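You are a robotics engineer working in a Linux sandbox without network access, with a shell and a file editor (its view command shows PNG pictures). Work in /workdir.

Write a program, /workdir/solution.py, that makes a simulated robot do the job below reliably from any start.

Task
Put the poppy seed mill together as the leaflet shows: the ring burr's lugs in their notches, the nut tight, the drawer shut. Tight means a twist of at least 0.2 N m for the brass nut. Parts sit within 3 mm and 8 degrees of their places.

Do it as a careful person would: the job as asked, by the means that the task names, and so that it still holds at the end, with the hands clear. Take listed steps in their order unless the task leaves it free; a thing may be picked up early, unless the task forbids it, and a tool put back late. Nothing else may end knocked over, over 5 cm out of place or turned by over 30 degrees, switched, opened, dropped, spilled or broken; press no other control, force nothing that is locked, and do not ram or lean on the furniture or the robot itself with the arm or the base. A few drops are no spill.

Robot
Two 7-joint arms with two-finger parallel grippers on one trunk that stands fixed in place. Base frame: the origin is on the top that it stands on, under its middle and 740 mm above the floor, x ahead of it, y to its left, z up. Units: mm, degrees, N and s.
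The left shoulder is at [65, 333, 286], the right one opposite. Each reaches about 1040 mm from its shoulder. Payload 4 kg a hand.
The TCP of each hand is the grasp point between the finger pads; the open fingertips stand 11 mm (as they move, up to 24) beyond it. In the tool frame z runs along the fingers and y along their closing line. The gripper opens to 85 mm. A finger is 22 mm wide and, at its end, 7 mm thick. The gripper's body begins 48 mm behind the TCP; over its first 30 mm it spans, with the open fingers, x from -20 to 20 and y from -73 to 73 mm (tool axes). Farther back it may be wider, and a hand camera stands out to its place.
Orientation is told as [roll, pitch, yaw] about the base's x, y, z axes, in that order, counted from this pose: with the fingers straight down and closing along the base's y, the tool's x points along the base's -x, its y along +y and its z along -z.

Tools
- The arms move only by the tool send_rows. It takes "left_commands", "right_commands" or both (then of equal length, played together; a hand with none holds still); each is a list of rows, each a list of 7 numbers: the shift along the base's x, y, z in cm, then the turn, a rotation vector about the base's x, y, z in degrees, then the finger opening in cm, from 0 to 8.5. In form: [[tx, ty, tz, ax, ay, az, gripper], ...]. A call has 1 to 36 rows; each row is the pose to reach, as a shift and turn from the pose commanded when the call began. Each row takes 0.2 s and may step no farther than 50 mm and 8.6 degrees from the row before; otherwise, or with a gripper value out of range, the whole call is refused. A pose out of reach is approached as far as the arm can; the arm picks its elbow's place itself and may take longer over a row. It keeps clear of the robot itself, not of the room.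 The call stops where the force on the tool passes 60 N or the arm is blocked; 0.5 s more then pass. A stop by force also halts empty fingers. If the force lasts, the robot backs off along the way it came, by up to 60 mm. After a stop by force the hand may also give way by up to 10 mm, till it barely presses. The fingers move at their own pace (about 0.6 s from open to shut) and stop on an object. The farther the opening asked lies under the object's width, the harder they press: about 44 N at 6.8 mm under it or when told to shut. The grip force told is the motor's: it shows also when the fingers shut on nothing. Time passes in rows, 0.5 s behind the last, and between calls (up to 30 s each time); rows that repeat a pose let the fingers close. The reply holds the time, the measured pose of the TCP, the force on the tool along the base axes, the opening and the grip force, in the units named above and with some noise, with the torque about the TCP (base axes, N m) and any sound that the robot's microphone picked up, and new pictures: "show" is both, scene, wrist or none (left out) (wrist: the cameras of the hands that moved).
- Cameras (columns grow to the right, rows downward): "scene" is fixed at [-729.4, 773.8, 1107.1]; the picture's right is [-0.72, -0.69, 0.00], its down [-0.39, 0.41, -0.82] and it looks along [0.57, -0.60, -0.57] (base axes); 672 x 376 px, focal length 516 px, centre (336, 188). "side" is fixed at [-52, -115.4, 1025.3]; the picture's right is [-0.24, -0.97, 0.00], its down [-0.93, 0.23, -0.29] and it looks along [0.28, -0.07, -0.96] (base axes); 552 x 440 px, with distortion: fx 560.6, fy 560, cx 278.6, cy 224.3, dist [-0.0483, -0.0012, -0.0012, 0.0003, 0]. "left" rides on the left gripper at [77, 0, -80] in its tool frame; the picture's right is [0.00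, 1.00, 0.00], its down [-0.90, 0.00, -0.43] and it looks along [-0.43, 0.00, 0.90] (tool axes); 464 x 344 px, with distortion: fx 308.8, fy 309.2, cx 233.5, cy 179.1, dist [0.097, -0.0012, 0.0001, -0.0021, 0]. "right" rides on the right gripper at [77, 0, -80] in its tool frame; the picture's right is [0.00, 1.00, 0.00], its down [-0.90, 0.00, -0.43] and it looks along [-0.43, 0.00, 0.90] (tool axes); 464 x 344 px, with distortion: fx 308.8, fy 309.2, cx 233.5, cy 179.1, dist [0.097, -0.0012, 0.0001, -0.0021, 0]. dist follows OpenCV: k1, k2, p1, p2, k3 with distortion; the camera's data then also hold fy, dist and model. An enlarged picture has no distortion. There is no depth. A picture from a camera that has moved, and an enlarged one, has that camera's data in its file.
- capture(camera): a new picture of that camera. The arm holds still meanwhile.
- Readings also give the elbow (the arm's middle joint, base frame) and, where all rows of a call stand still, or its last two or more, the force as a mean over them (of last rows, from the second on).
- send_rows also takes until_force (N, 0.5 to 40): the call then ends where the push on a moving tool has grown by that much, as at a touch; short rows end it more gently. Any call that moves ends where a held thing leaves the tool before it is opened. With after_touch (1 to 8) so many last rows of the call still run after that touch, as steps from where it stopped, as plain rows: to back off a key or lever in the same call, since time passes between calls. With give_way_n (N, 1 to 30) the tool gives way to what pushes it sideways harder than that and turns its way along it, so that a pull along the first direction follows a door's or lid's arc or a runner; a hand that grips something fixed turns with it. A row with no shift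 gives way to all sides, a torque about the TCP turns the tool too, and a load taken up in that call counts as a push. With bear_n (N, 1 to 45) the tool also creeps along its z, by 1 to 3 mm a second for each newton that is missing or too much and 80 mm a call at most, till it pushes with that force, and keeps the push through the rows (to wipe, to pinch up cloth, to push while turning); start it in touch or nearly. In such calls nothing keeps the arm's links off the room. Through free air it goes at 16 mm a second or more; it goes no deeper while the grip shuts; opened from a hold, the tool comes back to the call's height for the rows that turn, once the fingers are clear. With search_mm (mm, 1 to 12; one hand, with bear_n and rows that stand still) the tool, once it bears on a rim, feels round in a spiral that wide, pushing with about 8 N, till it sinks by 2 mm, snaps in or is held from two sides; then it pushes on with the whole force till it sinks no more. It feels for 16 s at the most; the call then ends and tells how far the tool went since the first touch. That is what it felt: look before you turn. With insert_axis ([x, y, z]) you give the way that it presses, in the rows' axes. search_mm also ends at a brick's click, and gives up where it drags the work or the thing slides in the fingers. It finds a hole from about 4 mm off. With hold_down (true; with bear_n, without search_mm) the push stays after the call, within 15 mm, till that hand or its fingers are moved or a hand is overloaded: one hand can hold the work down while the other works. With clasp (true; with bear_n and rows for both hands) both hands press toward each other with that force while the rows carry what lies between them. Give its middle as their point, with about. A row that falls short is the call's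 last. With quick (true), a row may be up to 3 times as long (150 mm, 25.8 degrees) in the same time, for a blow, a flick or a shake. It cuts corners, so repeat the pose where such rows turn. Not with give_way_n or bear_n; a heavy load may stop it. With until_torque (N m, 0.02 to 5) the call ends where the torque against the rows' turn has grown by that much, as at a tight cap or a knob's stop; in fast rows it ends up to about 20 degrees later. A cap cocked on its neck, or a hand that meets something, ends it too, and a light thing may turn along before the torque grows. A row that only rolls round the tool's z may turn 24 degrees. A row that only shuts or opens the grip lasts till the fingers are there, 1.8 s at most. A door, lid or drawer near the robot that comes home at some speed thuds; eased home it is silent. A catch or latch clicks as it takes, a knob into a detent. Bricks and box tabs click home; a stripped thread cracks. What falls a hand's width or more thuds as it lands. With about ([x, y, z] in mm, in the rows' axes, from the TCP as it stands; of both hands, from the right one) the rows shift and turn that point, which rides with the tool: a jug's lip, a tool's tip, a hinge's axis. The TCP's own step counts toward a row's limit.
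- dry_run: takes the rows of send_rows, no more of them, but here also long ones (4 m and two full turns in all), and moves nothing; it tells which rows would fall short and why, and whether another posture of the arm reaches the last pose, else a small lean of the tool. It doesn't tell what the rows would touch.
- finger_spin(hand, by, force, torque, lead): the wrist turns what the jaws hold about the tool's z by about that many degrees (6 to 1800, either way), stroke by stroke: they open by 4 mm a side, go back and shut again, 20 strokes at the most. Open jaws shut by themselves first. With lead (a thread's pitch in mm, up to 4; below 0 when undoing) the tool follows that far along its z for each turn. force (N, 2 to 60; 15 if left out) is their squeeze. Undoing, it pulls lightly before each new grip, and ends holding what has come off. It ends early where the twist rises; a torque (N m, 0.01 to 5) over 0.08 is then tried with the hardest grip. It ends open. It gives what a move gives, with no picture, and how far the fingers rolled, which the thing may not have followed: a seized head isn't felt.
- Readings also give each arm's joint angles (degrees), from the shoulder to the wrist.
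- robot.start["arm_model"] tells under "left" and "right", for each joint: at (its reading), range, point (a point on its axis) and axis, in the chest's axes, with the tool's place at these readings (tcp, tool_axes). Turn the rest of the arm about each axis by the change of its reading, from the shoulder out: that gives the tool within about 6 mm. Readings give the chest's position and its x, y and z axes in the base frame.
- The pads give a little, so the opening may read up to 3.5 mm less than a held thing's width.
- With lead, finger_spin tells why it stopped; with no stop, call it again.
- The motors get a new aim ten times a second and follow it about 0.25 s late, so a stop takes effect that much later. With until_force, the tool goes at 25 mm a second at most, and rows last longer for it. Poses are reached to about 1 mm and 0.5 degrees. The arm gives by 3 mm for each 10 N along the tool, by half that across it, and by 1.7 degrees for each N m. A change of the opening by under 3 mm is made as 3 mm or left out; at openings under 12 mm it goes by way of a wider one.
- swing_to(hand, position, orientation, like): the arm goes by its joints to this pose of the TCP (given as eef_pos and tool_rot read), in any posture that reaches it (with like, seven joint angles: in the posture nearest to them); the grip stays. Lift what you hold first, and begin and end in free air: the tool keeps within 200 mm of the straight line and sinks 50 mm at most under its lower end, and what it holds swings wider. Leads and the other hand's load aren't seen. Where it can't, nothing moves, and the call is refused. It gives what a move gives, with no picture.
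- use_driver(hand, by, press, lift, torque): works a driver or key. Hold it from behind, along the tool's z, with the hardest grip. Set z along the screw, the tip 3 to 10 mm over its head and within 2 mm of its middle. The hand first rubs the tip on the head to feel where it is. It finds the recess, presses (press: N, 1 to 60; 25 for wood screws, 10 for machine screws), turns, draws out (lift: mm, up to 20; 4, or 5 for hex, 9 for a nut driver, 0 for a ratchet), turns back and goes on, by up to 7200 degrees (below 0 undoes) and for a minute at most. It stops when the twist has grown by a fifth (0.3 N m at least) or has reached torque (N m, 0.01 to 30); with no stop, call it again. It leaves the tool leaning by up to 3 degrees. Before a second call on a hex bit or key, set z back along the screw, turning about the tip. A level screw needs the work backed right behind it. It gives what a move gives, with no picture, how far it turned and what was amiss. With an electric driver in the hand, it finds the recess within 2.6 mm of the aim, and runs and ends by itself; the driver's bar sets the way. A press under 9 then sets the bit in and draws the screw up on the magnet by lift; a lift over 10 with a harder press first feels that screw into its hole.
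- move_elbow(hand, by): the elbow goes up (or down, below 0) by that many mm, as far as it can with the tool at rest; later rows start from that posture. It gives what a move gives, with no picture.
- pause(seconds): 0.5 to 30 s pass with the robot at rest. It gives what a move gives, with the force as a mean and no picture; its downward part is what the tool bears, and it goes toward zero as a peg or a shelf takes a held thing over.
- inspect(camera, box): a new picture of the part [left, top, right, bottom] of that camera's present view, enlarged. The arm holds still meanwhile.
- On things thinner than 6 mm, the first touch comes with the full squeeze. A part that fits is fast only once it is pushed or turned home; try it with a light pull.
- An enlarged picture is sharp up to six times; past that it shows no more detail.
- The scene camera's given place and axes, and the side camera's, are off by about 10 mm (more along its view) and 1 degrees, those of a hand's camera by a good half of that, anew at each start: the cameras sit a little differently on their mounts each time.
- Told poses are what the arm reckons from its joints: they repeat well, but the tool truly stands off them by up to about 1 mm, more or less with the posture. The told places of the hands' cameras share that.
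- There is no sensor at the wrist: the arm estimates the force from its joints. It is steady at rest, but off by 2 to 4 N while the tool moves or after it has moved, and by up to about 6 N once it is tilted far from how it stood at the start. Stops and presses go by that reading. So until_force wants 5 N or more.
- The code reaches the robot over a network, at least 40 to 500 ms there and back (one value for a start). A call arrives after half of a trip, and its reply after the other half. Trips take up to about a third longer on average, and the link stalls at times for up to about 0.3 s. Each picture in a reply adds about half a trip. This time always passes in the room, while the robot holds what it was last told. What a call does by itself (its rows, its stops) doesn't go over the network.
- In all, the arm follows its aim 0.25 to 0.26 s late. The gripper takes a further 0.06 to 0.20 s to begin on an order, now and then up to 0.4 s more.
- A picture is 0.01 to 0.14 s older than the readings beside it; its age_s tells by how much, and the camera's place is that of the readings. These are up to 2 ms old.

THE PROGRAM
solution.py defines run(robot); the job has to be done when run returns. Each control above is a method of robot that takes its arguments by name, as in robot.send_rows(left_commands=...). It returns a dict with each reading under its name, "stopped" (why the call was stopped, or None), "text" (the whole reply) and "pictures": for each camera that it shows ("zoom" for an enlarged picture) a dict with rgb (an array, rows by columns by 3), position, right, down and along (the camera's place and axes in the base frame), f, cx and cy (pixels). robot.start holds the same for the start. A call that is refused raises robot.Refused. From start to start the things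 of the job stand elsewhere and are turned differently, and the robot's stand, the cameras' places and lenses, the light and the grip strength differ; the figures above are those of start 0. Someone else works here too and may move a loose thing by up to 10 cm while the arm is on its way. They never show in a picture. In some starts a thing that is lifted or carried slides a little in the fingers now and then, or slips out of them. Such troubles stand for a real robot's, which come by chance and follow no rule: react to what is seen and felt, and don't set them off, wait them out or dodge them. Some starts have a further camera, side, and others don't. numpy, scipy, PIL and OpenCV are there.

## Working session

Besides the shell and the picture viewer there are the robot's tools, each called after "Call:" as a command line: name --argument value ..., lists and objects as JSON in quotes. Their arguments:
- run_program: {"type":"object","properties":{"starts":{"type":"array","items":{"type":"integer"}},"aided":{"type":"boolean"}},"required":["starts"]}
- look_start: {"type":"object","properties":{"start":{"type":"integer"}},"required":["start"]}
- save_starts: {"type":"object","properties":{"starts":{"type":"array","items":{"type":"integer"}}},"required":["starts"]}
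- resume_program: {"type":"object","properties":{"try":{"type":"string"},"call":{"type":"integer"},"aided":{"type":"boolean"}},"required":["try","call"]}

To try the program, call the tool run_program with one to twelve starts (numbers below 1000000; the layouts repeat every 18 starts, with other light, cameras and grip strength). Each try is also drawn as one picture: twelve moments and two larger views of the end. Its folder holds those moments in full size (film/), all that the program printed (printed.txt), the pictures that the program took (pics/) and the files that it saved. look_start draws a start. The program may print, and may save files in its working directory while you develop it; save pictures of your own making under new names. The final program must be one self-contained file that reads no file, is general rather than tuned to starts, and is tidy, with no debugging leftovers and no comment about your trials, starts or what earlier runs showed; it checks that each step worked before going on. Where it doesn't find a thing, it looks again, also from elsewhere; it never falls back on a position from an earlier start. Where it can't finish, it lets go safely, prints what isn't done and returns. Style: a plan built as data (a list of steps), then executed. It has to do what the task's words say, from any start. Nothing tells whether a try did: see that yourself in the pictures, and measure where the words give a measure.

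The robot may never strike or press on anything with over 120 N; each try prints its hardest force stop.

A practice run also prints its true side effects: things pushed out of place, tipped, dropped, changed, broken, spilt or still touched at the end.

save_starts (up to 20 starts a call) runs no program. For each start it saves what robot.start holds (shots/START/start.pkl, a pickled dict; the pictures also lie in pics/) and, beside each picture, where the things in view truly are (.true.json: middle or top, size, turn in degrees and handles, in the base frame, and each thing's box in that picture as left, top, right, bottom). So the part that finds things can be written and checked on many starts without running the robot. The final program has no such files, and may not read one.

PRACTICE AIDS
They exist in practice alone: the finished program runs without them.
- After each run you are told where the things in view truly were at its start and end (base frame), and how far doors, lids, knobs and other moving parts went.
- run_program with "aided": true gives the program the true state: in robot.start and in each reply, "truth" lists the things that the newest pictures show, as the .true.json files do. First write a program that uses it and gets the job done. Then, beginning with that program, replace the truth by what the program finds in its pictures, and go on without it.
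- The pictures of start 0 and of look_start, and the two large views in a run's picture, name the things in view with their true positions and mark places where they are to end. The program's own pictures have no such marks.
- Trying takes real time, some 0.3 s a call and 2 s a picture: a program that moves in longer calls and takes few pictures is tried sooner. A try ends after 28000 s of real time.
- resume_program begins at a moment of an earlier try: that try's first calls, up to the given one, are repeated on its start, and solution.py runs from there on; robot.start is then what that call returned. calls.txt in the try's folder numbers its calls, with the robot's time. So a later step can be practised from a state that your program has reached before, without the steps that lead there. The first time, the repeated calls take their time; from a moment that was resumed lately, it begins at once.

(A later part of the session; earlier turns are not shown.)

```bash
cd /workdir && cat src/c_vision.py
```

```text
# ------------------------------------------------------------------------------------ vision

LEAST_SWING, LEAST_SLIDE = 2.0, 1.8   # smaller moves in the fingers are within the error of one view
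TIPPED = 20.0                       # a part that leans by more lies on its side


def sample(image, pixels):
    """Bilinear samples of an image at pixels (..., 2)."""
    flat = pixels.reshape(len(pixels), -1, 2).astype(np.float32)
    values = cv2.remap(image, flat, None, cv2.INTER_LINEAR, borderMode=cv2.BORDER_REPLICATE)
    return values.reshape(*pixels.shape[:-1], -1)


def edge_field(tones):
    """Edge directions as doubled angles, of length 1 on a clear edge and near 0 in the grain."""
    dx, dy = cv2.Scharr(tones, -1, 1, 0) / 32, cv2.Scharr(tones, -1, 0, 1) / 32
    xx, yy, xy = (dx * dx).sum(2), (dy * dy).sum(2), (dx * dy).sum(2)
    energy = xx + yy
    grain = 5 * np.median(energy[energy > 0]) + 2e-5 if energy.any() else 1.0
    return np.dstack([xx - yy, 2 * xy]) / (energy + grain)[..., None]


def doubled(normals):
    return np.stack([normals[..., 0] ** 2 - normals[..., 1] ** 2,
                     2 * normals[..., 0] * normals[..., 1]], -1)


@dataclass
class Camera:
    """A hand camera: where it is told to sit on the tool, and how far it truly sits off that."""
    on_tool: np.ndarray
    error: np.ndarray = field(default_factory=lambda: np.zeros(6))
    calibrated: bool = False


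def picture_pose(picture):
    axes = np.array([picture["right"], picture["down"], picture["along"]]).T
    return frame(picture["position"], Rotation.from_matrix(axes).as_matrix())


def stitched(tiles):
    """One picture made of overlapping enlargements from one place, evened out in exposure."""
    focal = tiles[0]["f"]
    spans = [(np.array([[0, 0], t["rgb"].shape[1::-1]]) - [t["cx"], t["cy"]]) * focal / t["f"]
             for t in tiles]
    low, high = np.min(spans, (0, 1)), np.max(spans, (0, 1))
    size = tuple(np.floor(high - low).astype(int))
    whole, filled = np.zeros((*size[::-1], 3), np.float32), np.zeros(size[::-1], bool)
    for tile, span in zip(tiles, spans):
        scale = focal / tile["f"]
        warp = np.c_[scale * np.eye(2), span[0] - low + (scale - 1) / 2]
        piece = cv2.warpAffine(tile["rgb"].astype(np.float32), warp, size,
                               borderMode=cv2.BORDER_REPLICATE)
        covers = cv2.warpAffine(np.ones(tile["rgb"].shape[:2], np.float32), warp, size) > 0.99
        shared = covers & filled
        if shared.any():
            piece *= np.median((whole[shared] + 1) / (piece[shared] + 1), axis=0)
        whole[~filled] = piece[~filled]
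        filled |= covers
    return {**tiles[0], "rgb": whole, "f": focal, "cx": -low[0], "cy": -low[1]}


class View:
    """An undistorted picture from a hand camera; `fingers` are the bodies that block it."""

    def __init__(self, picture, camera, fingers=()):
        self.rgb = np.asarray(picture["rgb"], np.float32)
        self.focal, self.centre = picture["f"], np.array([picture["cx"], picture["cy"]]) - 0.5
        self.told, self.camera, self.fingers = picture_pose(picture), camera, list(fingers)

    @property
    def pose(self):
        return self.told @ nudge(self.camera.error)

    @cached_property
    def logs(self):
        return np.log(cv2.GaussianBlur(self.rgb, (0, 0), 0.8) + 12)

    @cached_property
    def tones(self):
        """Brightness and three channels of colour, all free of the exposure."""
        light = self.logs.mean(2, keepdims=True)
        return np.dstack([light, 1.5 * (self.logs - light)])

    @cached_property
    def hues(self):
        """Redness, yellowness and brightness, with the colour cast of the greys taken out."""
        hues = np.dstack([-np.diff(self.logs, axis=2), self.tones[..., 0]])
        pale = hues[::4, ::4].reshape(-1, 3)
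        pale = pale[(np.abs(pale[:, :2]).max(1) < 0.16) & (pale[:, 2] >= np.median(pale[:, 2]))]
        if len(pale) > 200:
            hues[..., :2] -= np.median(pale[:, :2], axis=0)
        return hues

    @cached_property
    def field(self):
        return edge_field(self.tones)

    def project(self, points, pose=None):
        pose = self.pose if pose is None else pose
        local = (points - pose[:3, 3]) @ pose[:3, :3]
        return local[..., :2] / np.maximum(local[..., 2:], 1) * self.focal + self.centre

    def scale(self, point):
        """Pixels per mm at a point."""
        return self.focal / np.linalg.norm(point - self.pose[:3, 3])

    def frames(self, pixels):
        return ((pixels > 2) & (pixels < np.array(self.rgb.shape[1::-1]) - 3)).all(-1)

    def sees(self, points, bodies=()):
        """Which points lie in the picture, hidden neither by the bodies nor by the fingers."""
        rays = self.pose[:3, 3] - points
        near = points[:, None] + unit(rays)[:, None] * np.geomspace(0.8, 110, 50)[:, None]
        far = self.pose[:3, 3] - unit(rays)[:, None] * np.arange(70, 150, 4.0)[:, None]
        beyond = np.arange(70, 150, 4.0) > np.linalg.norm(rays, axis=1)[:, None]
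        return (self.frames(self.project(points)) & (distance_to(bodies, near).min(1) > -0.5)
                & ((distance_to(self.fingers, far) > 1.0) | beyond).all(1))

    def from_above(self, image, z, corner, size, step):
        """The image laid on the level z; pixel (i, j) lies at x, y = corner + step * (i, j)."""
        pose = self.pose
        lens = np.array([[self.focal, 0, self.centre[0]], [0, self.focal, self.centre[1]], [0, 0, 1]])
        plane = np.c_[[step, 0, 0], [0, step, 0], np.r_[corner, z] - pose[:3, 3]]
        warp = lens @ pose[:3, :3].T @ plane
        flags = cv2.INTER_LINEAR | cv2.WARP_INVERSE_MAP
        covered = cv2.warpPerspective(np.ones(image.shape[:2], np.uint8), warp, size,
                                      flags=cv2.WARP_INVERSE_MAP)
        return cv2.warpPerspective(image, warp, size, flags=flags, borderMode=cv2.BORDER_REPLICATE), covered

    def footprint(self, z):
        """The lowest and highest x, y that the picture shows on the level z."""
        pose, (height, width) = self.pose, self.rgb.shape[:2]
        corners = (np.array([[0, 0], [width, 0], [0, height], [width, height]]) - self.centre) / self.focal
        rays = unit(np.c_[corners, np.ones(4)] @ pose[:3, :3].T)
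        points = pose[:2, 3] + rays[:, :2] * (pose[2, 3] - z) / np.maximum(-rays[:, 2:], 0.35)
        return points.min(0), points.max(0)


def visible_edges(view, shape, pose, others=()):
    edges = shape.outline(carry(invert(pose), view.pose[None, :3, 3])[0])
    return edges[view.sees(carry(pose, edges[:, :3]), [(pose, shape.solids), *others])]


def edges_in_picture(view, edges, pose):
    """Pixels and unit normals of edge samples, for one pose or for many."""
    pixels = view.project(carry(pose, edges[:, :3]))
    along = view.project(carry(pose, edges[:, :3] + 0.1 * edges[:, 3:])) - pixels
    return pixels, unit(along[..., ::-1] * [1, -1])


def agreement(view, edges, poses, slack=0.3):
    """How well the picture shows the edges at each pose: 1 for all of them, 0 by chance."""
    if len(edges) < 12:
        return np.zeros(len(poses))
    pixels, normals = edges_in_picture(view, edges, poses)
    reach = max(0.5, slack * view.scale(poses[0, :3, 3]))
    found = [(sample(view.field, pixels + side * reach * normals) * doubled(normals)).sum(-1)
             for side in (-1, 0, 1)]
    return np.max(found, 0).mean(1)


def match_edges(view, edges, pose, reach):
    """Look for each edge sample within reach (mm); gives the samples, pixels and normals found."""
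    pixels, normals = edges_in_picture(view, edges, pose)
    span = max(2, round(reach * view.scale(pose[:3, 3])))
    across = np.arange(-span - 1, span + 1.1, 0.5)
    strip = (pixels[:, None, None] + normals[:, None, None] * across[:, None, None]
             + (normals[:, ::-1] * [1, -1])[:, None, None] * np.arange(-2, 3)[:, None])
    profile = sample(view.tones, strip).mean(2)
    slope = np.linalg.norm(profile[:, 2:] - profile[:, :-2], axis=2)
    before, peak, after, across = slope[:, :-2], slope[:, 1:-1], slope[:, 2:], across[2:-2]
    merit = ((peak > before) & (peak >= after)) * np.sqrt(peak) * np.exp(-0.8 * (across / span) ** 2)
    rows, best = np.arange(len(edges)), merit.argmax(1)
    before, peak, after = before[rows, best], peak[rows, best], after[rows, best]
    offset = across[best] + 0.25 * np.clip((before - after) / np.minimum(before - 2 * peak + after, -1e-6), -2, 2)
    good = (peak > 0.02) & (merit[rows, best] > 0)
    return edges[good], (pixels + offset[:, None] * normals)[good], normals[good]


def misfit(view, matches, pose, eye=None):
    """Distances in mm from the matched samples to their edges in the picture."""
    edges, pixels, normals = matches
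    return ((view.project(carry(pose, edges[:, :3]), eye) - pixels) * normals).sum(1) / view.scale(pose[:3, 3])


def solve(residuals, start, spread, tolerance):
    """Robust least squares; each unknown is expected within its spread of zero (0 fixes it)."""
    values, spread = np.array(start, float), np.asarray(spread, float)
    free = np.flatnonzero(spread)
    prior = (0.5 / spread[free]) ** 2
    for _ in range(3):
        errors = residuals(values)
        slopes = np.array([residuals(values + 1e-3 * step) - errors
                           for step in np.eye(len(values))[free]]) / 1e-3
        weighted = slopes / (1 + (errors / tolerance) ** 2)
        values[free] -= np.linalg.solve(weighted @ slopes.T + np.diag(prior),
                                        weighted @ errors + prior * values[free])
    return values


def refine(view, shape, pose, spread, reaches=(2.5, 1.5, 0.8, 0.5), about=None, others=(), start=None):
    """Fit a pose to the picture's edges by a nudge in the frame `about`; gives it and its score."""
    about = pose if about is None else about
    rest, values = invert(about) @ pose, np.zeros(6) if start is None else start

    def nudged(vector):
        return about @ nudge(vector) @ rest

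    for index, reach in enumerate(reaches):
        if index % 2 == 0:
            edges = visible_edges(view, shape, nudged(values), others)
        if len(edges) < 12:
            return pose, 0.0
        matches = match_edges(view, edges, nudged(values), reach)
        values = solve(lambda v: misfit(view, matches, nudged(v)), values, spread, reach / 4)
    return nudged(values), agreement(view, edges, nudged(values)[None])[0]


def refine_best(view, shape, poses, spread, about, others, doubts=0.0):
    """Refine the one of many neighbouring poses that best agrees with the picture."""
    scores = agreement(view, visible_edges(view, shape, poses[len(poses) // 2], others), poses, 0.6)
    return refine(view, shape, poses[(scores - doubts).argmax()], spread, (1.5, 1.0, 0.7, 0.5), about, others)


def has_colour(colour, red, yellow, light):
    """Test hues; light is the brightness relative to the table round about."""
    grey = (np.abs(red) < 0.13) & (yellow > -0.26) & (yellow < 0.15)
    return {"green": (red < -0.1) & (yellow > -0.08),
            "wood": (red > 0.09) & (yellow > 0.08) & (yellow < 2.2 * red + 0.1),
            "brass": (yellow > 0.22) & (red > -0.05) & (yellow > 1.5 * red),
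            "steel": grey, "white": grey & (light > 0.03), "table": grey & (light > -0.33),
            "dim": grey & (light < -0.12), "dark": light < -0.45}[colour]


def colour_match(view, shape, pose, others=()):
    """The least share of a colour patch that shows its colour. A lying part has to end in time, too."""
    tipped = lean(pose) > TIPPED
    around = sample(view.hues, view.project(
        shape.centre(pose) + circle(shape.size + 9, -shape.middle[2], 32)[:, :3]))
    table, shares = [0, 0, np.percentile(around[:, 2], 60)], []
    for colour, patch in shape.cores if tipped else shape.colours:
        points = carry(pose, patch[:, :3])
        points = points[view.sees(points + 0.3 * UP, others if tipped else [(pose, shape.solids), *others])]
        if len(points) >= 3:
            share = has_colour(colour, *(sample(view.hues, view.project(points)) - table).T).mean()
            if tipped:
                share = min(1.5 * share, 1.3 - 1.5 * has_colour(colour, *(around - table).T).mean(), 1)
            shares.append(share)
    return min(shares, default=0.0)


def clashes(shape, pose, others):
    """Tell whether the place is taken by one of the others."""
    return ((distance_to(others, carry(pose, shape.face[:, :3])) < -1).mean() > 0.15
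            or any(np.linalg.norm(shape.centre(pose)[:2] - other[:2, 3]) < 11 for other, _ in others))


def credit(view, shape, pose, score, others):
    """How far to believe edges that fit with a score: the colours must suit, and the place be free."""
    shown = view.sees(carry(pose, shape.face[:, :3]), others).mean()
    colour = colour_match(view, shape, pose, others)
    if score < 0.45 or colour < 0.55 or shown < 0.4 or clashes(shape, pose, others):
        return 0.0
    return score * colour * (0.5 + 0.5 * shown)


def likeliest(sightings):
    """The best of the (pose, score) pairs; None if there is none to believe."""
    return max((found for found in sightings if found and found[1] > 0), key=lambda item: item[1], default=None)


def face_candidates(view, shape, z, count):
    """Scores and upright poses on the level z at which the shape's face best matches the picture."""
    level, step = z + np.median(shape.face[:, 2]), np.clip(shape.size / 40, 0.6, 1.2)
    low, high = view.footprint(level)
    half = int((np.abs(shape.face[:, :2] - shape.middle[:2]).max() * 1.45) / step) + 2
    size = tuple(((high - low) / step).astype(int) + 1)
    blur = max(0.3, 0.5 * step * view.scale(np.r_[(low + high) / 2, level]))
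    tones, covered = view.from_above(cv2.GaussianBlur(view.tones, (0, 0), blur), level, low, size, step)
    directions = cv2.GaussianBlur(edge_field(tones * covered[..., None]), (0, 0), 0.8)
    directions *= cv2.erode(covered, np.ones((5, 5)))[..., None]
    directions = cv2.copyMakeBorder(directions, *[half] * 4, cv2.BORDER_CONSTANT)

    def template(yaw):
        rotation, image = turn("z", yaw)[:2, :2], np.zeros((2 * half + 1, 2 * half + 1, 2), np.float32)
        spots = np.round((shape.face[:, :2] - shape.middle[:2]) @ rotation.T / step).astype(int) + half
        np.add.at(image, (spots[:, 1], spots[:, 0]), -doubled(shape.face[:, 3:5] @ rotation.T))
        return image / len(spots)

    poses = []
    for yaws in np.arange(0, 360, 4 if shape.size > 30 else 12).reshape(3, -1) if shape.face_period else [[0]]:
        scores = np.array([cv2.matchTemplate(directions, template(yaw), cv2.TM_CCORR) for yaw in yaws])
        best = scores.max(0)
        for _ in range(count):
            _, score, _, (i, j) = cv2.minMaxLoc(best)
            if score < 0.2:
                break
            cv2.circle(best, (i, j), int(0.5 * shape.size / step), -1, -1)
            poses.append((score, shift(*(low + step * np.array([i, j])), z)
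                          @ turn("z", yaws[scores[:, j, i].argmax()]) @ shift(-shape.middle[0])))
    return poses


def best_heading(view, shape, pose, others=()):
    """The pose turned so that the details off its face match best."""
    poses = np.array([pose @ turn("z", yaw) for yaw in np.arange(0, shape.period, 1.5)])
    pixels, normals = edges_in_picture(view, shape.edges, poses)
    found = (sample(view.field, pixels) * doubled(normals)).sum(-1)
    for first in range(0, len(poses), 6):
        some = poses[min(first + 3, len(poses) - 1)]
        found[first:first + 6] *= view.sees(carry(some, shape.edges[:, :3]), [(some, shape.solids), *others])
    return poses[found.sum(1).argmax()]


def detect(view, shape, others=(), count=6):
    """Where the shape stands on the table: (pose, score), or None if the view does not show it."""
    spread = [20, 20, 0.1 if view.camera.calibrated else 15, 0, 0, 10 if shape.period else 0]
    face, found = replace(shape, edges=shape.edges[:0], flanks=[]), []
    levels = [0] if view.camera.calibrated else range(-30, 31, 6)
    candidates = [item for z in levels for item in face_candidates(view, shape, z, count)
                  if colour_match(view, shape, item[1], others) > 0.3]
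    for _, pose in sorted(candidates, key=lambda item: -item[0])[:count]:
        pose, _ = refine(view, face, pose, [*spread[:5], 10 if shape.face_period else 0], others=others)
        if shape.period and not shape.face_period:
            pose = best_heading(view, shape, pose, others)
        pose, score = refine(view, shape, pose, spread, (1.8, 1.2, 0.8, 0.5), others=others)
        found.append((pose, credit(view, shape, pose, score, others)))
    return likeliest(found)


def follow_push(view, shape, pose, pivot, others, reach=4.0):
    """The pose and score of a part that may have been shifted level, or turned about a point."""
    about, steps = frame(pivot), np.arange(-reach, reach + 0.1)
    yaws = np.arange(-15, 15.1) if shape.period or lean(pose) > TIPPED else [0]
    turned = np.array([about @ turn("z", yaw) @ invert(about) @ pose for yaw in yaws])
    poses = np.concatenate([moved(turned, (x, y, 0)) for x in steps for y in steps])
    return refine_best(view, shape, poses, [2, 2, 0.2, 0, 0, 2 * (len(yaws) > 1)], about, others)


def detect_tipped(view, shape, others):
    """Where the shape lies on its side: (pose, score), or None if the view does not show it."""
    steps = np.array([shift(x, y) for x in np.arange(-7.5, 8, 1.5) for y in np.arange(-7.5, 8, 1.5)])

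    def best_near(pose):
        scores = agreement(view, visible_edges(view, shape, pose, others), steps @ pose, 0.8)
        return steps[scores.argmax()] @ pose, scores.max()

    found = []
    for rest in shape.rests:
        candidates = [item for item in face_candidates(view, shape.lying(rest), 0, int(400 / shape.size))
                      if colour_match(view, shape, item[1] @ rest, others) > 0.3]
        spots = []
        for _, spot in sorted(candidates, key=lambda item: -item[0]):
            if len(spots) < 6 and all(np.linalg.norm((spot - other)[:2, 3]) > 5 for other in spots):
                spots.append(spot)
                near = likeliest(best_near(spot @ turn("z", yaw) @ rest) for yaw in range(0, 360, 12))
                if near:
                    pose, score = follow_push(view, shape, near[0], shape.centre(near[0]), others, 2)
                    found.append((pose, credit(view, shape, pose, score, others)))
    return likeliest(found)


def follow_slide(view, shape, pose, pads, others):
    """The pose and score of a held part, which may have swung or sunk between the pads."""
    spread = np.array([1, 1, 0, 0.3, 0, 0.5])
    still = refine(view, shape, pose, spread, (2.0, 1.2, 0.8, 0.5), pads, others)
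    sinks, swings = np.arange(-1, 12.1), np.arange(-24, 24.1, 1.5)
    swung = np.array([pads @ turn("y", swing) @ invert(pads) @ pose for swing in swings])
    slid = refine_best(view, shape, np.concatenate([moved(swung, -sink * UP) for sink in sinks]),
                       spread + [0, 0, 0, 0, 1, 0], pads, others,
                       np.add.outer(np.abs(sinks) / 150, np.abs(swings) / 200).ravel())
    change = invert(pads) @ slid[0] @ invert(pose) @ pads
    clear = lean(change) > LEAST_SWING or np.linalg.norm(change[:3, 3]) > LEAST_SLIDE
    return slid if clear and slid[1] > still[1] + 0.08 else still


def find_along(view, shape, poses, others):
    """The pose and score of a part that is at one of the poses, or near it."""
    def score(pose):
        return agreement(view, visible_edges(view, shape, pose, others), pose[None], 0.7)[0]

    pose = max(poses, key=score)
    if shape.period and not shape.face_period:
        pose = best_heading(view, shape, pose, others)
    pose, fit = refine(view, shape, pose, [1, 1, 1.5, 1.5, 3, 3 if shape.period else 0], others=others)
    return pose, fit * colour_match(view, replace(shape, colours=shape.colours[:1]), pose, others)


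def leaflet_foot(views, mill):
    """The foot of the leaflet's easel in the mill's frame: the nearest long edge behind the mill."""
    edge = lines([(0, -150, 2), (0, 150, 2)], 60)
    for distance in np.arange(68, 140, 1.0):
        poses = np.array([mill @ shift(distance) @ turn("z", yaw) for yaw in np.arange(-8, 8.1, 0.5)])
        for view in views:
            shown = edge[view.sees(carry(mill @ shift(distance), edge[:, :3]), [(mill, MILL.solids)])]
            scores = agreement(view, shown, poses)
            if len(shown) > 30 and scores.max() > 0.65:
                return invert(mill) @ poses[scores.argmax()]
    return None


def calibrate(sightings, mill, doubt):
    """Find a camera's mounting error and the mill's pose from (view, pose seen in it) pairs."""
    camera, mill = sightings[0][0].camera, moved(mill, -mill[2, 3] * UP)
    values, spread = np.r_[camera.error, np.zeros(6)], [6, 6, 12, 0.7, 0.7, 0.7, doubt, doubt, 0, 0, 0, 5]

    def residuals(vector):
        return np.concatenate([misfit(view, found, mill @ nudge(vector[6:]), view.told @ nudge(vector[:6]))
                               for (view, _), found in zip(sightings, matches)])

    for reach in (2.0, 1.5, 1.0, 0.6):
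        matches = [match_edges(view, visible_edges(view, MILL, pose), pose, min(reach, 1.2))
                   for view, pose in sightings]
        values = solve(residuals, values, spread, 2 * reach if reach == 2 else reach / 4)
        camera.error = values[:6]
        sightings = [(view, mill @ nudge(values[6:])) for view, _ in sightings]
    return sightings[0][1], np.median(np.abs(residuals(values)))
```

```bash
cd /workdir && cat src/d_arm.py src/e_world.py
```

```text
# -------------------------------------------------------------------------------------- arms

WIDE_OPEN = 85.0


def fingertips(opening):
    """How far the fingertips stand beyond the TCP; they swing on 57 mm links."""
    return 24.2 - 57.15 + np.sqrt(57.15 ** 2 - (opening / 2 - 6) ** 2)


def finger_solids(opening):
    tip, gap = fingertips(opening), opening / 2
    return [solid for side in (-1, 1) for solid in (
        box((-11.5, 11.5), (side * gap, side * (gap + 9)), (tip - 16, tip + 0.5)),
        box((-13, 13), (side * gap, side * (gap + 15)), (tip - 38, tip - 16)),
        box((-20, 20), (side * gap, side * (gap + 28)), (tip - 70, tip - 38)))]


class Chain:
    """An arm's kinematics, with its elbow kept up in the plane of shoulder and wrist."""
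    FREE = [0, 1, 3, 4, 5, 6]

    def __init__(self, model, chest):
        self.rest, self.limits = np.array(model["at"]), np.array(model["range"])
        self.axes, self.points = unit(np.array(model["axis"])), np.array(model["point"]) + chest
        self.tool = frame(np.array(model["tcp"]) + chest, np.array(model["tool_axes"]).T)
        self.roll_sense = np.sign(self.axes[6] @ self.tool[:3, 2])

    def forward(self, joints):
        """The tool's poses, and each joint's point and axis, for joint angles (n, 7)."""
        links, points, axes = np.tile(np.eye(4), (len(joints), 1, 1)), [], []
        for angle, point, axis in zip(np.radians(joints - self.rest).T, self.points, self.axes):
            points.append(links[:, :3, :3] @ point + links[:, :3, 3])
            axes.append(links[:, :3, :3] @ axis)
            links[:, :3, :3] = links[:, :3, :3] @ Rotation.from_rotvec(angle[:, None] * axis).as_matrix()
            links[:, :3, 3] = points[-1] - links[:, :3, :3] @ point
        return links @ self.tool, np.stack(points, 1), np.stack(axes, 1)

    def inverse(self, poses):
        """Joint angles for tool poses, and how far within their limits (below 0: out of reach)."""
        wrist = poses[:, :3, 3] - 310 * poses[:, :3, 2] - self.points[0]
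        joints = np.tile([0, 25, 0, 90, 0, 65, 0.0], (len(poses), 1))
        joints[:, 0] = self.axes[0, 2] * np.degrees(np.arctan2(wrist[:, 1], wrist[:, 0]))
        twist = (invert(self.forward(joints)[0]) @ poses).transpose(1, 2, 0)
        joints[:, 6] = heading(twist) * self.roll_sense
        for _ in range(14):
            tools, points, axes = self.forward(joints)
            turns = Rotation.from_matrix(poses[:, :3, :3] @ tools[:, :3, :3].transpose(0, 2, 1))
            error = np.hstack([(poses - tools)[:, :3, 3] / 300, turns.as_rotvec()])
            slopes = np.dstack([np.cross(axes, tools[:, None, :3, 3] - points) / 300, axes])[:, self.FREE]
            step = np.linalg.solve(slopes @ slopes.transpose(0, 2, 1) + 1e-3 * np.eye(6),
                                   slopes @ error[..., None])[..., 0]
            joints[:, self.FREE] += np.degrees(step / np.maximum(1, 2 * np.abs(step).max(1, keepdims=True)))
            joints[:, 3] = joints[:, 3].clip(5, 170)
        joints = (joints + 180) % 360 - 180
        margin = np.minimum(joints - self.limits[:, 0], self.limits[:, 1] - joints).min(1)
        return joints, np.where(np.linalg.norm(error, axis=1) < 3e-3, margin, -99)


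class Arm:
    """One arm with its gripper and camera."""

    def __init__(self, robot, side):
        self.robot, self.side = robot, side
        self.chain = Chain(robot.start["arm_model"][side], np.array(robot.start["chest position"]))
        self.read(robot.start)
        self.opening, self.lens = min(self.width, WIDE_OPEN), robot.start["pictures"][side]
        self.camera = Camera(invert(self.pose) @ picture_pose(self.lens))

    def read(self, reply):
        rotation = Rotation.from_euler("xyz", reply[f"{self.side}_tool_rot"], degrees=True)
        self.pose = frame(reply[f"{self.side}_eef_pos"], rotation.as_matrix()) @ FINGERS_DOWN
        self.joints = np.array(reply[f"{self.side}_joint angles"])
        self.force = np.array(reply[f"{self.side}_contact_force"])
        self.width = reply[f"{self.side}_grip_width"]
        return reply

    @property
    def pads(self):
        """The pose of the spot between the finger pads that holds a part."""
        return self.pose @ shift(z=fingertips(self.width) - 6)

    def check(self, stopped):
        if stopped:
            raise Setback(f"the {self.side} arm was stopped: {stopped}")

    def swing(self, joints):
        """Go to joint angles in free air, in legs short enough to need no detour."""
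        poses = self.chain.forward(np.linspace(self.joints, joints, 13))[0]
        path = poses[:, :3, 3]
        chord = np.linspace(path[0], path[-1], 13)
        if np.linalg.norm(path - chord, axis=1).max() > 130 or path[:, 2].min() < chord[:, 2].min() - 30:
            self.swing((self.joints + joints) / 2)
            return self.swing(joints)
        angles = Rotation.from_matrix((poses[-1] @ FINGERS_DOWN)[:3, :3]).as_euler("xyz", degrees=True)
        self.check(self.read(self.robot.swing_to(hand=self.side, position=path[-1].tolist(),
                                                 orientation=angles.tolist(), like=joints.tolist()))["stopped"])

    def send(self, steps, **options):
        """Run rows given as shifts in mm and turns; gives why they were stopped, if they were."""
        rows = [[*(step[:3] / 10).tolist(), *step[3:].tolist(), self.opening / 10]
                for step in np.asarray(steps, float)]
        return self.read(self.robot.send_rows(**{f"{self.side}_commands": rows}, **options))["stopped"]

    def move(self, offset, spin=(0, 0, 0), pace=25.0, **options):
        """Shift and turn the tool in a straight line, by at most `pace` mm a row."""
        count = int(max(min(np.linalg.norm(offset) / pace, 34), np.linalg.norm(spin) / 6)) + 1
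        return self.send(np.outer(np.arange(1, count + 1) / count, np.r_[offset, spin]), **options)

    def go(self, pose, pace=25.0, **options):
        spin = Rotation.from_matrix(pose[:3, :3] @ self.pose[:3, :3].T).as_rotvec(degrees=True)
        return self.move((pose - self.pose)[:3, 3], spin, pace, **options)

    def reach(self, pose):
        """Go to a pose in free air."""
        self.check(self.go(pose))

    def follow(self, route):
        """Pass in free air through poses that lie one row apart."""
        for poses in np.array_split(route, len(route) // 22 + 1):
            spins = Rotation.from_matrix(poses[:, :3, :3] @ self.pose[:3, :3].T).as_rotvec(degrees=True)
            self.check(self.send(np.c_[(poses - self.pose)[:, :3, 3], spins]))

    def settle(self, pose):
        """Go to a pose in free air, and take up what the arm falls short of it."""
        for _ in range(3):
            self.reach(pose)
            if np.abs(pose - self.pose)[:3, 3].max() < 0.25:
                return

    def grip(self, opening):
        self.opening = float(np.clip(opening, 0, WIDE_OPEN))
        self.send(np.zeros((2, 6)))

    def view(self, picture):
        return View(picture, self.camera, [(self.pose, finger_solids(self.width))])

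    def enlarge(self, corners):
        return self.robot.inspect(camera=self.side, box=[float(c) for c in corners])["pictures"]["zoom"]

    def look(self, point, radius):
        """An enlarged view of what lies within a radius of a point."""
        eye = self.pose @ self.camera.on_tool @ nudge(self.camera.error)
        x, y, z = carry(invert(eye), point[None])[0]
        size = np.array(self.lens["rgb"].shape[1::-1])
        half = size * np.clip(self.lens["f"] * radius / z / size[1], 1 / 12, 1 / 2)
        middle = np.array([self.lens["cx"], self.lens["cy"]]) + self.lens["f"] * np.array([x, y]) / z
        middle = np.clip(middle, half, size - half)
        return self.view(self.enlarge([*(middle - half), *(middle + half)]))

    def look_round(self):
        """The camera's whole view at twice its resolution."""
        size = np.array(self.lens["rgb"].shape[1::-1])
        tile = size // 2 + 6
        corners = [(size - tile) * [i, j] for j in (0, 1) for i in (0, 1)]
        return self.view(stitched([self.enlarge([*corner, *(corner + tile)]) for corner in corners]))

    def eye_on(self, point, distance, slant, spin=0.0, bearing=None):
        """The tool pose at which the camera looks at a point from a distance.

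        The hand slants back from the bearing (its shoulder's to the point, if left out). With no
        spin about its own axis its camera is outermost, and looks straight down at a slant of 25.
        """
        if bearing is None:
            bearing = np.degrees(np.arctan2(*(point - self.chain.points[0])[1::-1]))
        pose = turn("z", bearing) @ turn("y", -slant) @ turn("z", 180 + spin) @ FINGERS_DOWN
        return moved(pose, point - carry(pose @ self.camera.on_tool, distance * UP[None])[0])


# ------------------------------------------------------------------------------- obstacles

def hand_spheres(opening):
    """The hand as spheres (x, y, z, radius) in the tool frame."""
    tip, gap = fingertips(opening), opening / 2
    pads = [(x, gap + 3.5, tip - 3.5, 3.5) for x in (-8.5, -3, 3, 8.5)]
    pads += [(x, gap + r, tip - back, r) for back, r in ((11, 5), (21, 6), (31, 7)) for x in (r - 12, 12 - r)]
    links = [(x, y, z, r) for x in (-7, 7) for y, z, r in (
        (gap + 16, tip - 50, 13), (gap / 2 + 33, tip / 2 - 62, 13), (min(gap + 35, 58), -76, 15))]
    links += [(0, 24, -68, 20), (0, 24, -92, 20), (78, 12, -94, 21), (55, 28, -149, 24)]
    middle = [(0, 0, -67, 20), (0, 0, -120, 39), (0, 0, -160, 42), (0, 0, -210, 47), (0, 0, -260, 47),
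              (-44, 0, -98, 21), (48, 0, -105, 16), (55, 0, -149, 24)]
    flip = [1, -1, 1, 1]
    return np.vstack([pads, np.multiply(pads, flip), links, np.multiply(links, flip), middle])


TRANSIT = 240.0
PARKING = {"left": (300, 570, 400), "right": (230, -625, 400)}
TRUNK = [(shift(), [rod(50, 0, 45), rod(30, 0, 105), box((-110, 75), (-27, 27), (0, 105))]),
         (shift(-6, 0, 105) @ turn("y", -13), [rod(24, 0, 700)])]
UPPER_ARMS = {"left": (shift(60, 330), [rod(52, 0, 760)]), "right": (shift(60, -330), [rod(52, 0, 760)])}
EASEL = [Solid([(-0.82, 0, 0.57), UP, (-1, 0, 0), (0, 1, 0), (0, -1, 0)], [4, 270, 4, 250, 250])]


def clearance(bodies, poses, spheres):
    """The least gap between spheres that ride on each pose and the bodies."""
    return (distance_to(bodies, carry(poses, spheres[:, :3])) - spheres[:, 3]).min(-1)


def bottom(poses, spheres):
    """The height of the lowest of the spheres that ride on each pose."""
    return (carry(poses, spheres[:, :3])[..., 2] - spheres[:, 3]).min(-1)


def postures(arm, poses):
    """Joint angles for tool poses, and the play left to the joints' ends and to the robot's body."""
    joints, margin = arm.chain.inverse(poses)
    links = arm.chain.forward(joints)[1][:, 2:6]
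    links = np.hstack([links, (links[:, 1:] + links[:, :-1]) / 2])
    body = TRUNK + [upper_arm for side, upper_arm in UPPER_ARMS.items() if side != arm.side]
    return joints, np.minimum(margin, (distance_to(body, links).min(1) - 64) / 1.2)


def raised(poses):
    """The poses lifted to the transit height, where they lie below it."""
    return moved(poses, np.maximum(TRANSIT - poses[..., 2, 3:], 0) * UP)


@dataclass
class Bench:
    """What is known to stand on the table. The easel and fitted parts are in the mill's frame."""
    mill: np.ndarray = None
    easel: np.ndarray = field(default_factory=lambda: shift(78))
    loose: dict = field(default_factory=dict)
    fitted: dict = field(default_factory=dict)
    work_area: np.ndarray = None    # the hull of where the job's things stood: a, b, c of its sides

    def with_loose(self, shape, pose):
        return replace(self, loose={**self.loose, shape: pose})

    def with_fitted(self, parts):
        fitted = self.fitted | {part.shape: part.seat for part in parts}
        return replace(self, fitted=fitted,
                       loose={shape: pose for shape, pose in self.loose.items() if shape not in fitted})

    def mark_work_area(self):
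        rims = [carry(pose, circle(0.8 * shape.size, 0, 12, *shape.middle[:2])[:, :3])
                for shape, pose in {MILL: self.mill, **self.loose}.items()]
        self.work_area = ConvexHull(np.vstack(rims)[:, :2]).equations

    def beyond_work_area(self, points):
        """How far points lie outside the work area, where other things may stand."""
        return (points[..., :2] @ self.work_area[:, :2].T + self.work_area[:, 2]).max(-1)

    def straying(self, poses, spheres):
        """How far spheres that ride on each pose reach out over the table where it is not known."""
        points = carry(poses, spheres[:, :3])
        return (np.minimum(self.beyond_work_area(points), 100 - points[..., 2]) + spheres[:, 3]).max(-1)

    def things(self, but=None):
        placed = {} if self.mill is None else {MILL: self.mill}
        placed |= self.loose | {shape: self.mill @ seat for shape, seat in self.fitted.items()}
        return [(pose, shape.solids) for shape, pose in placed.items() if shape is not but]

    def obstacles(self, arm, but=None):
        parked = [(shift(x, y, z), [rod(110, -30, 500)]) for side, (x, y, z) in PARKING.items()
                  if side != arm.side]
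        behind = [] if self.mill is None else [(self.mill @ self.easel, EASEL)]
        return [*self.things(but), *TRUNK, *UPPER_ARMS.values(), *parked, *behind]
```

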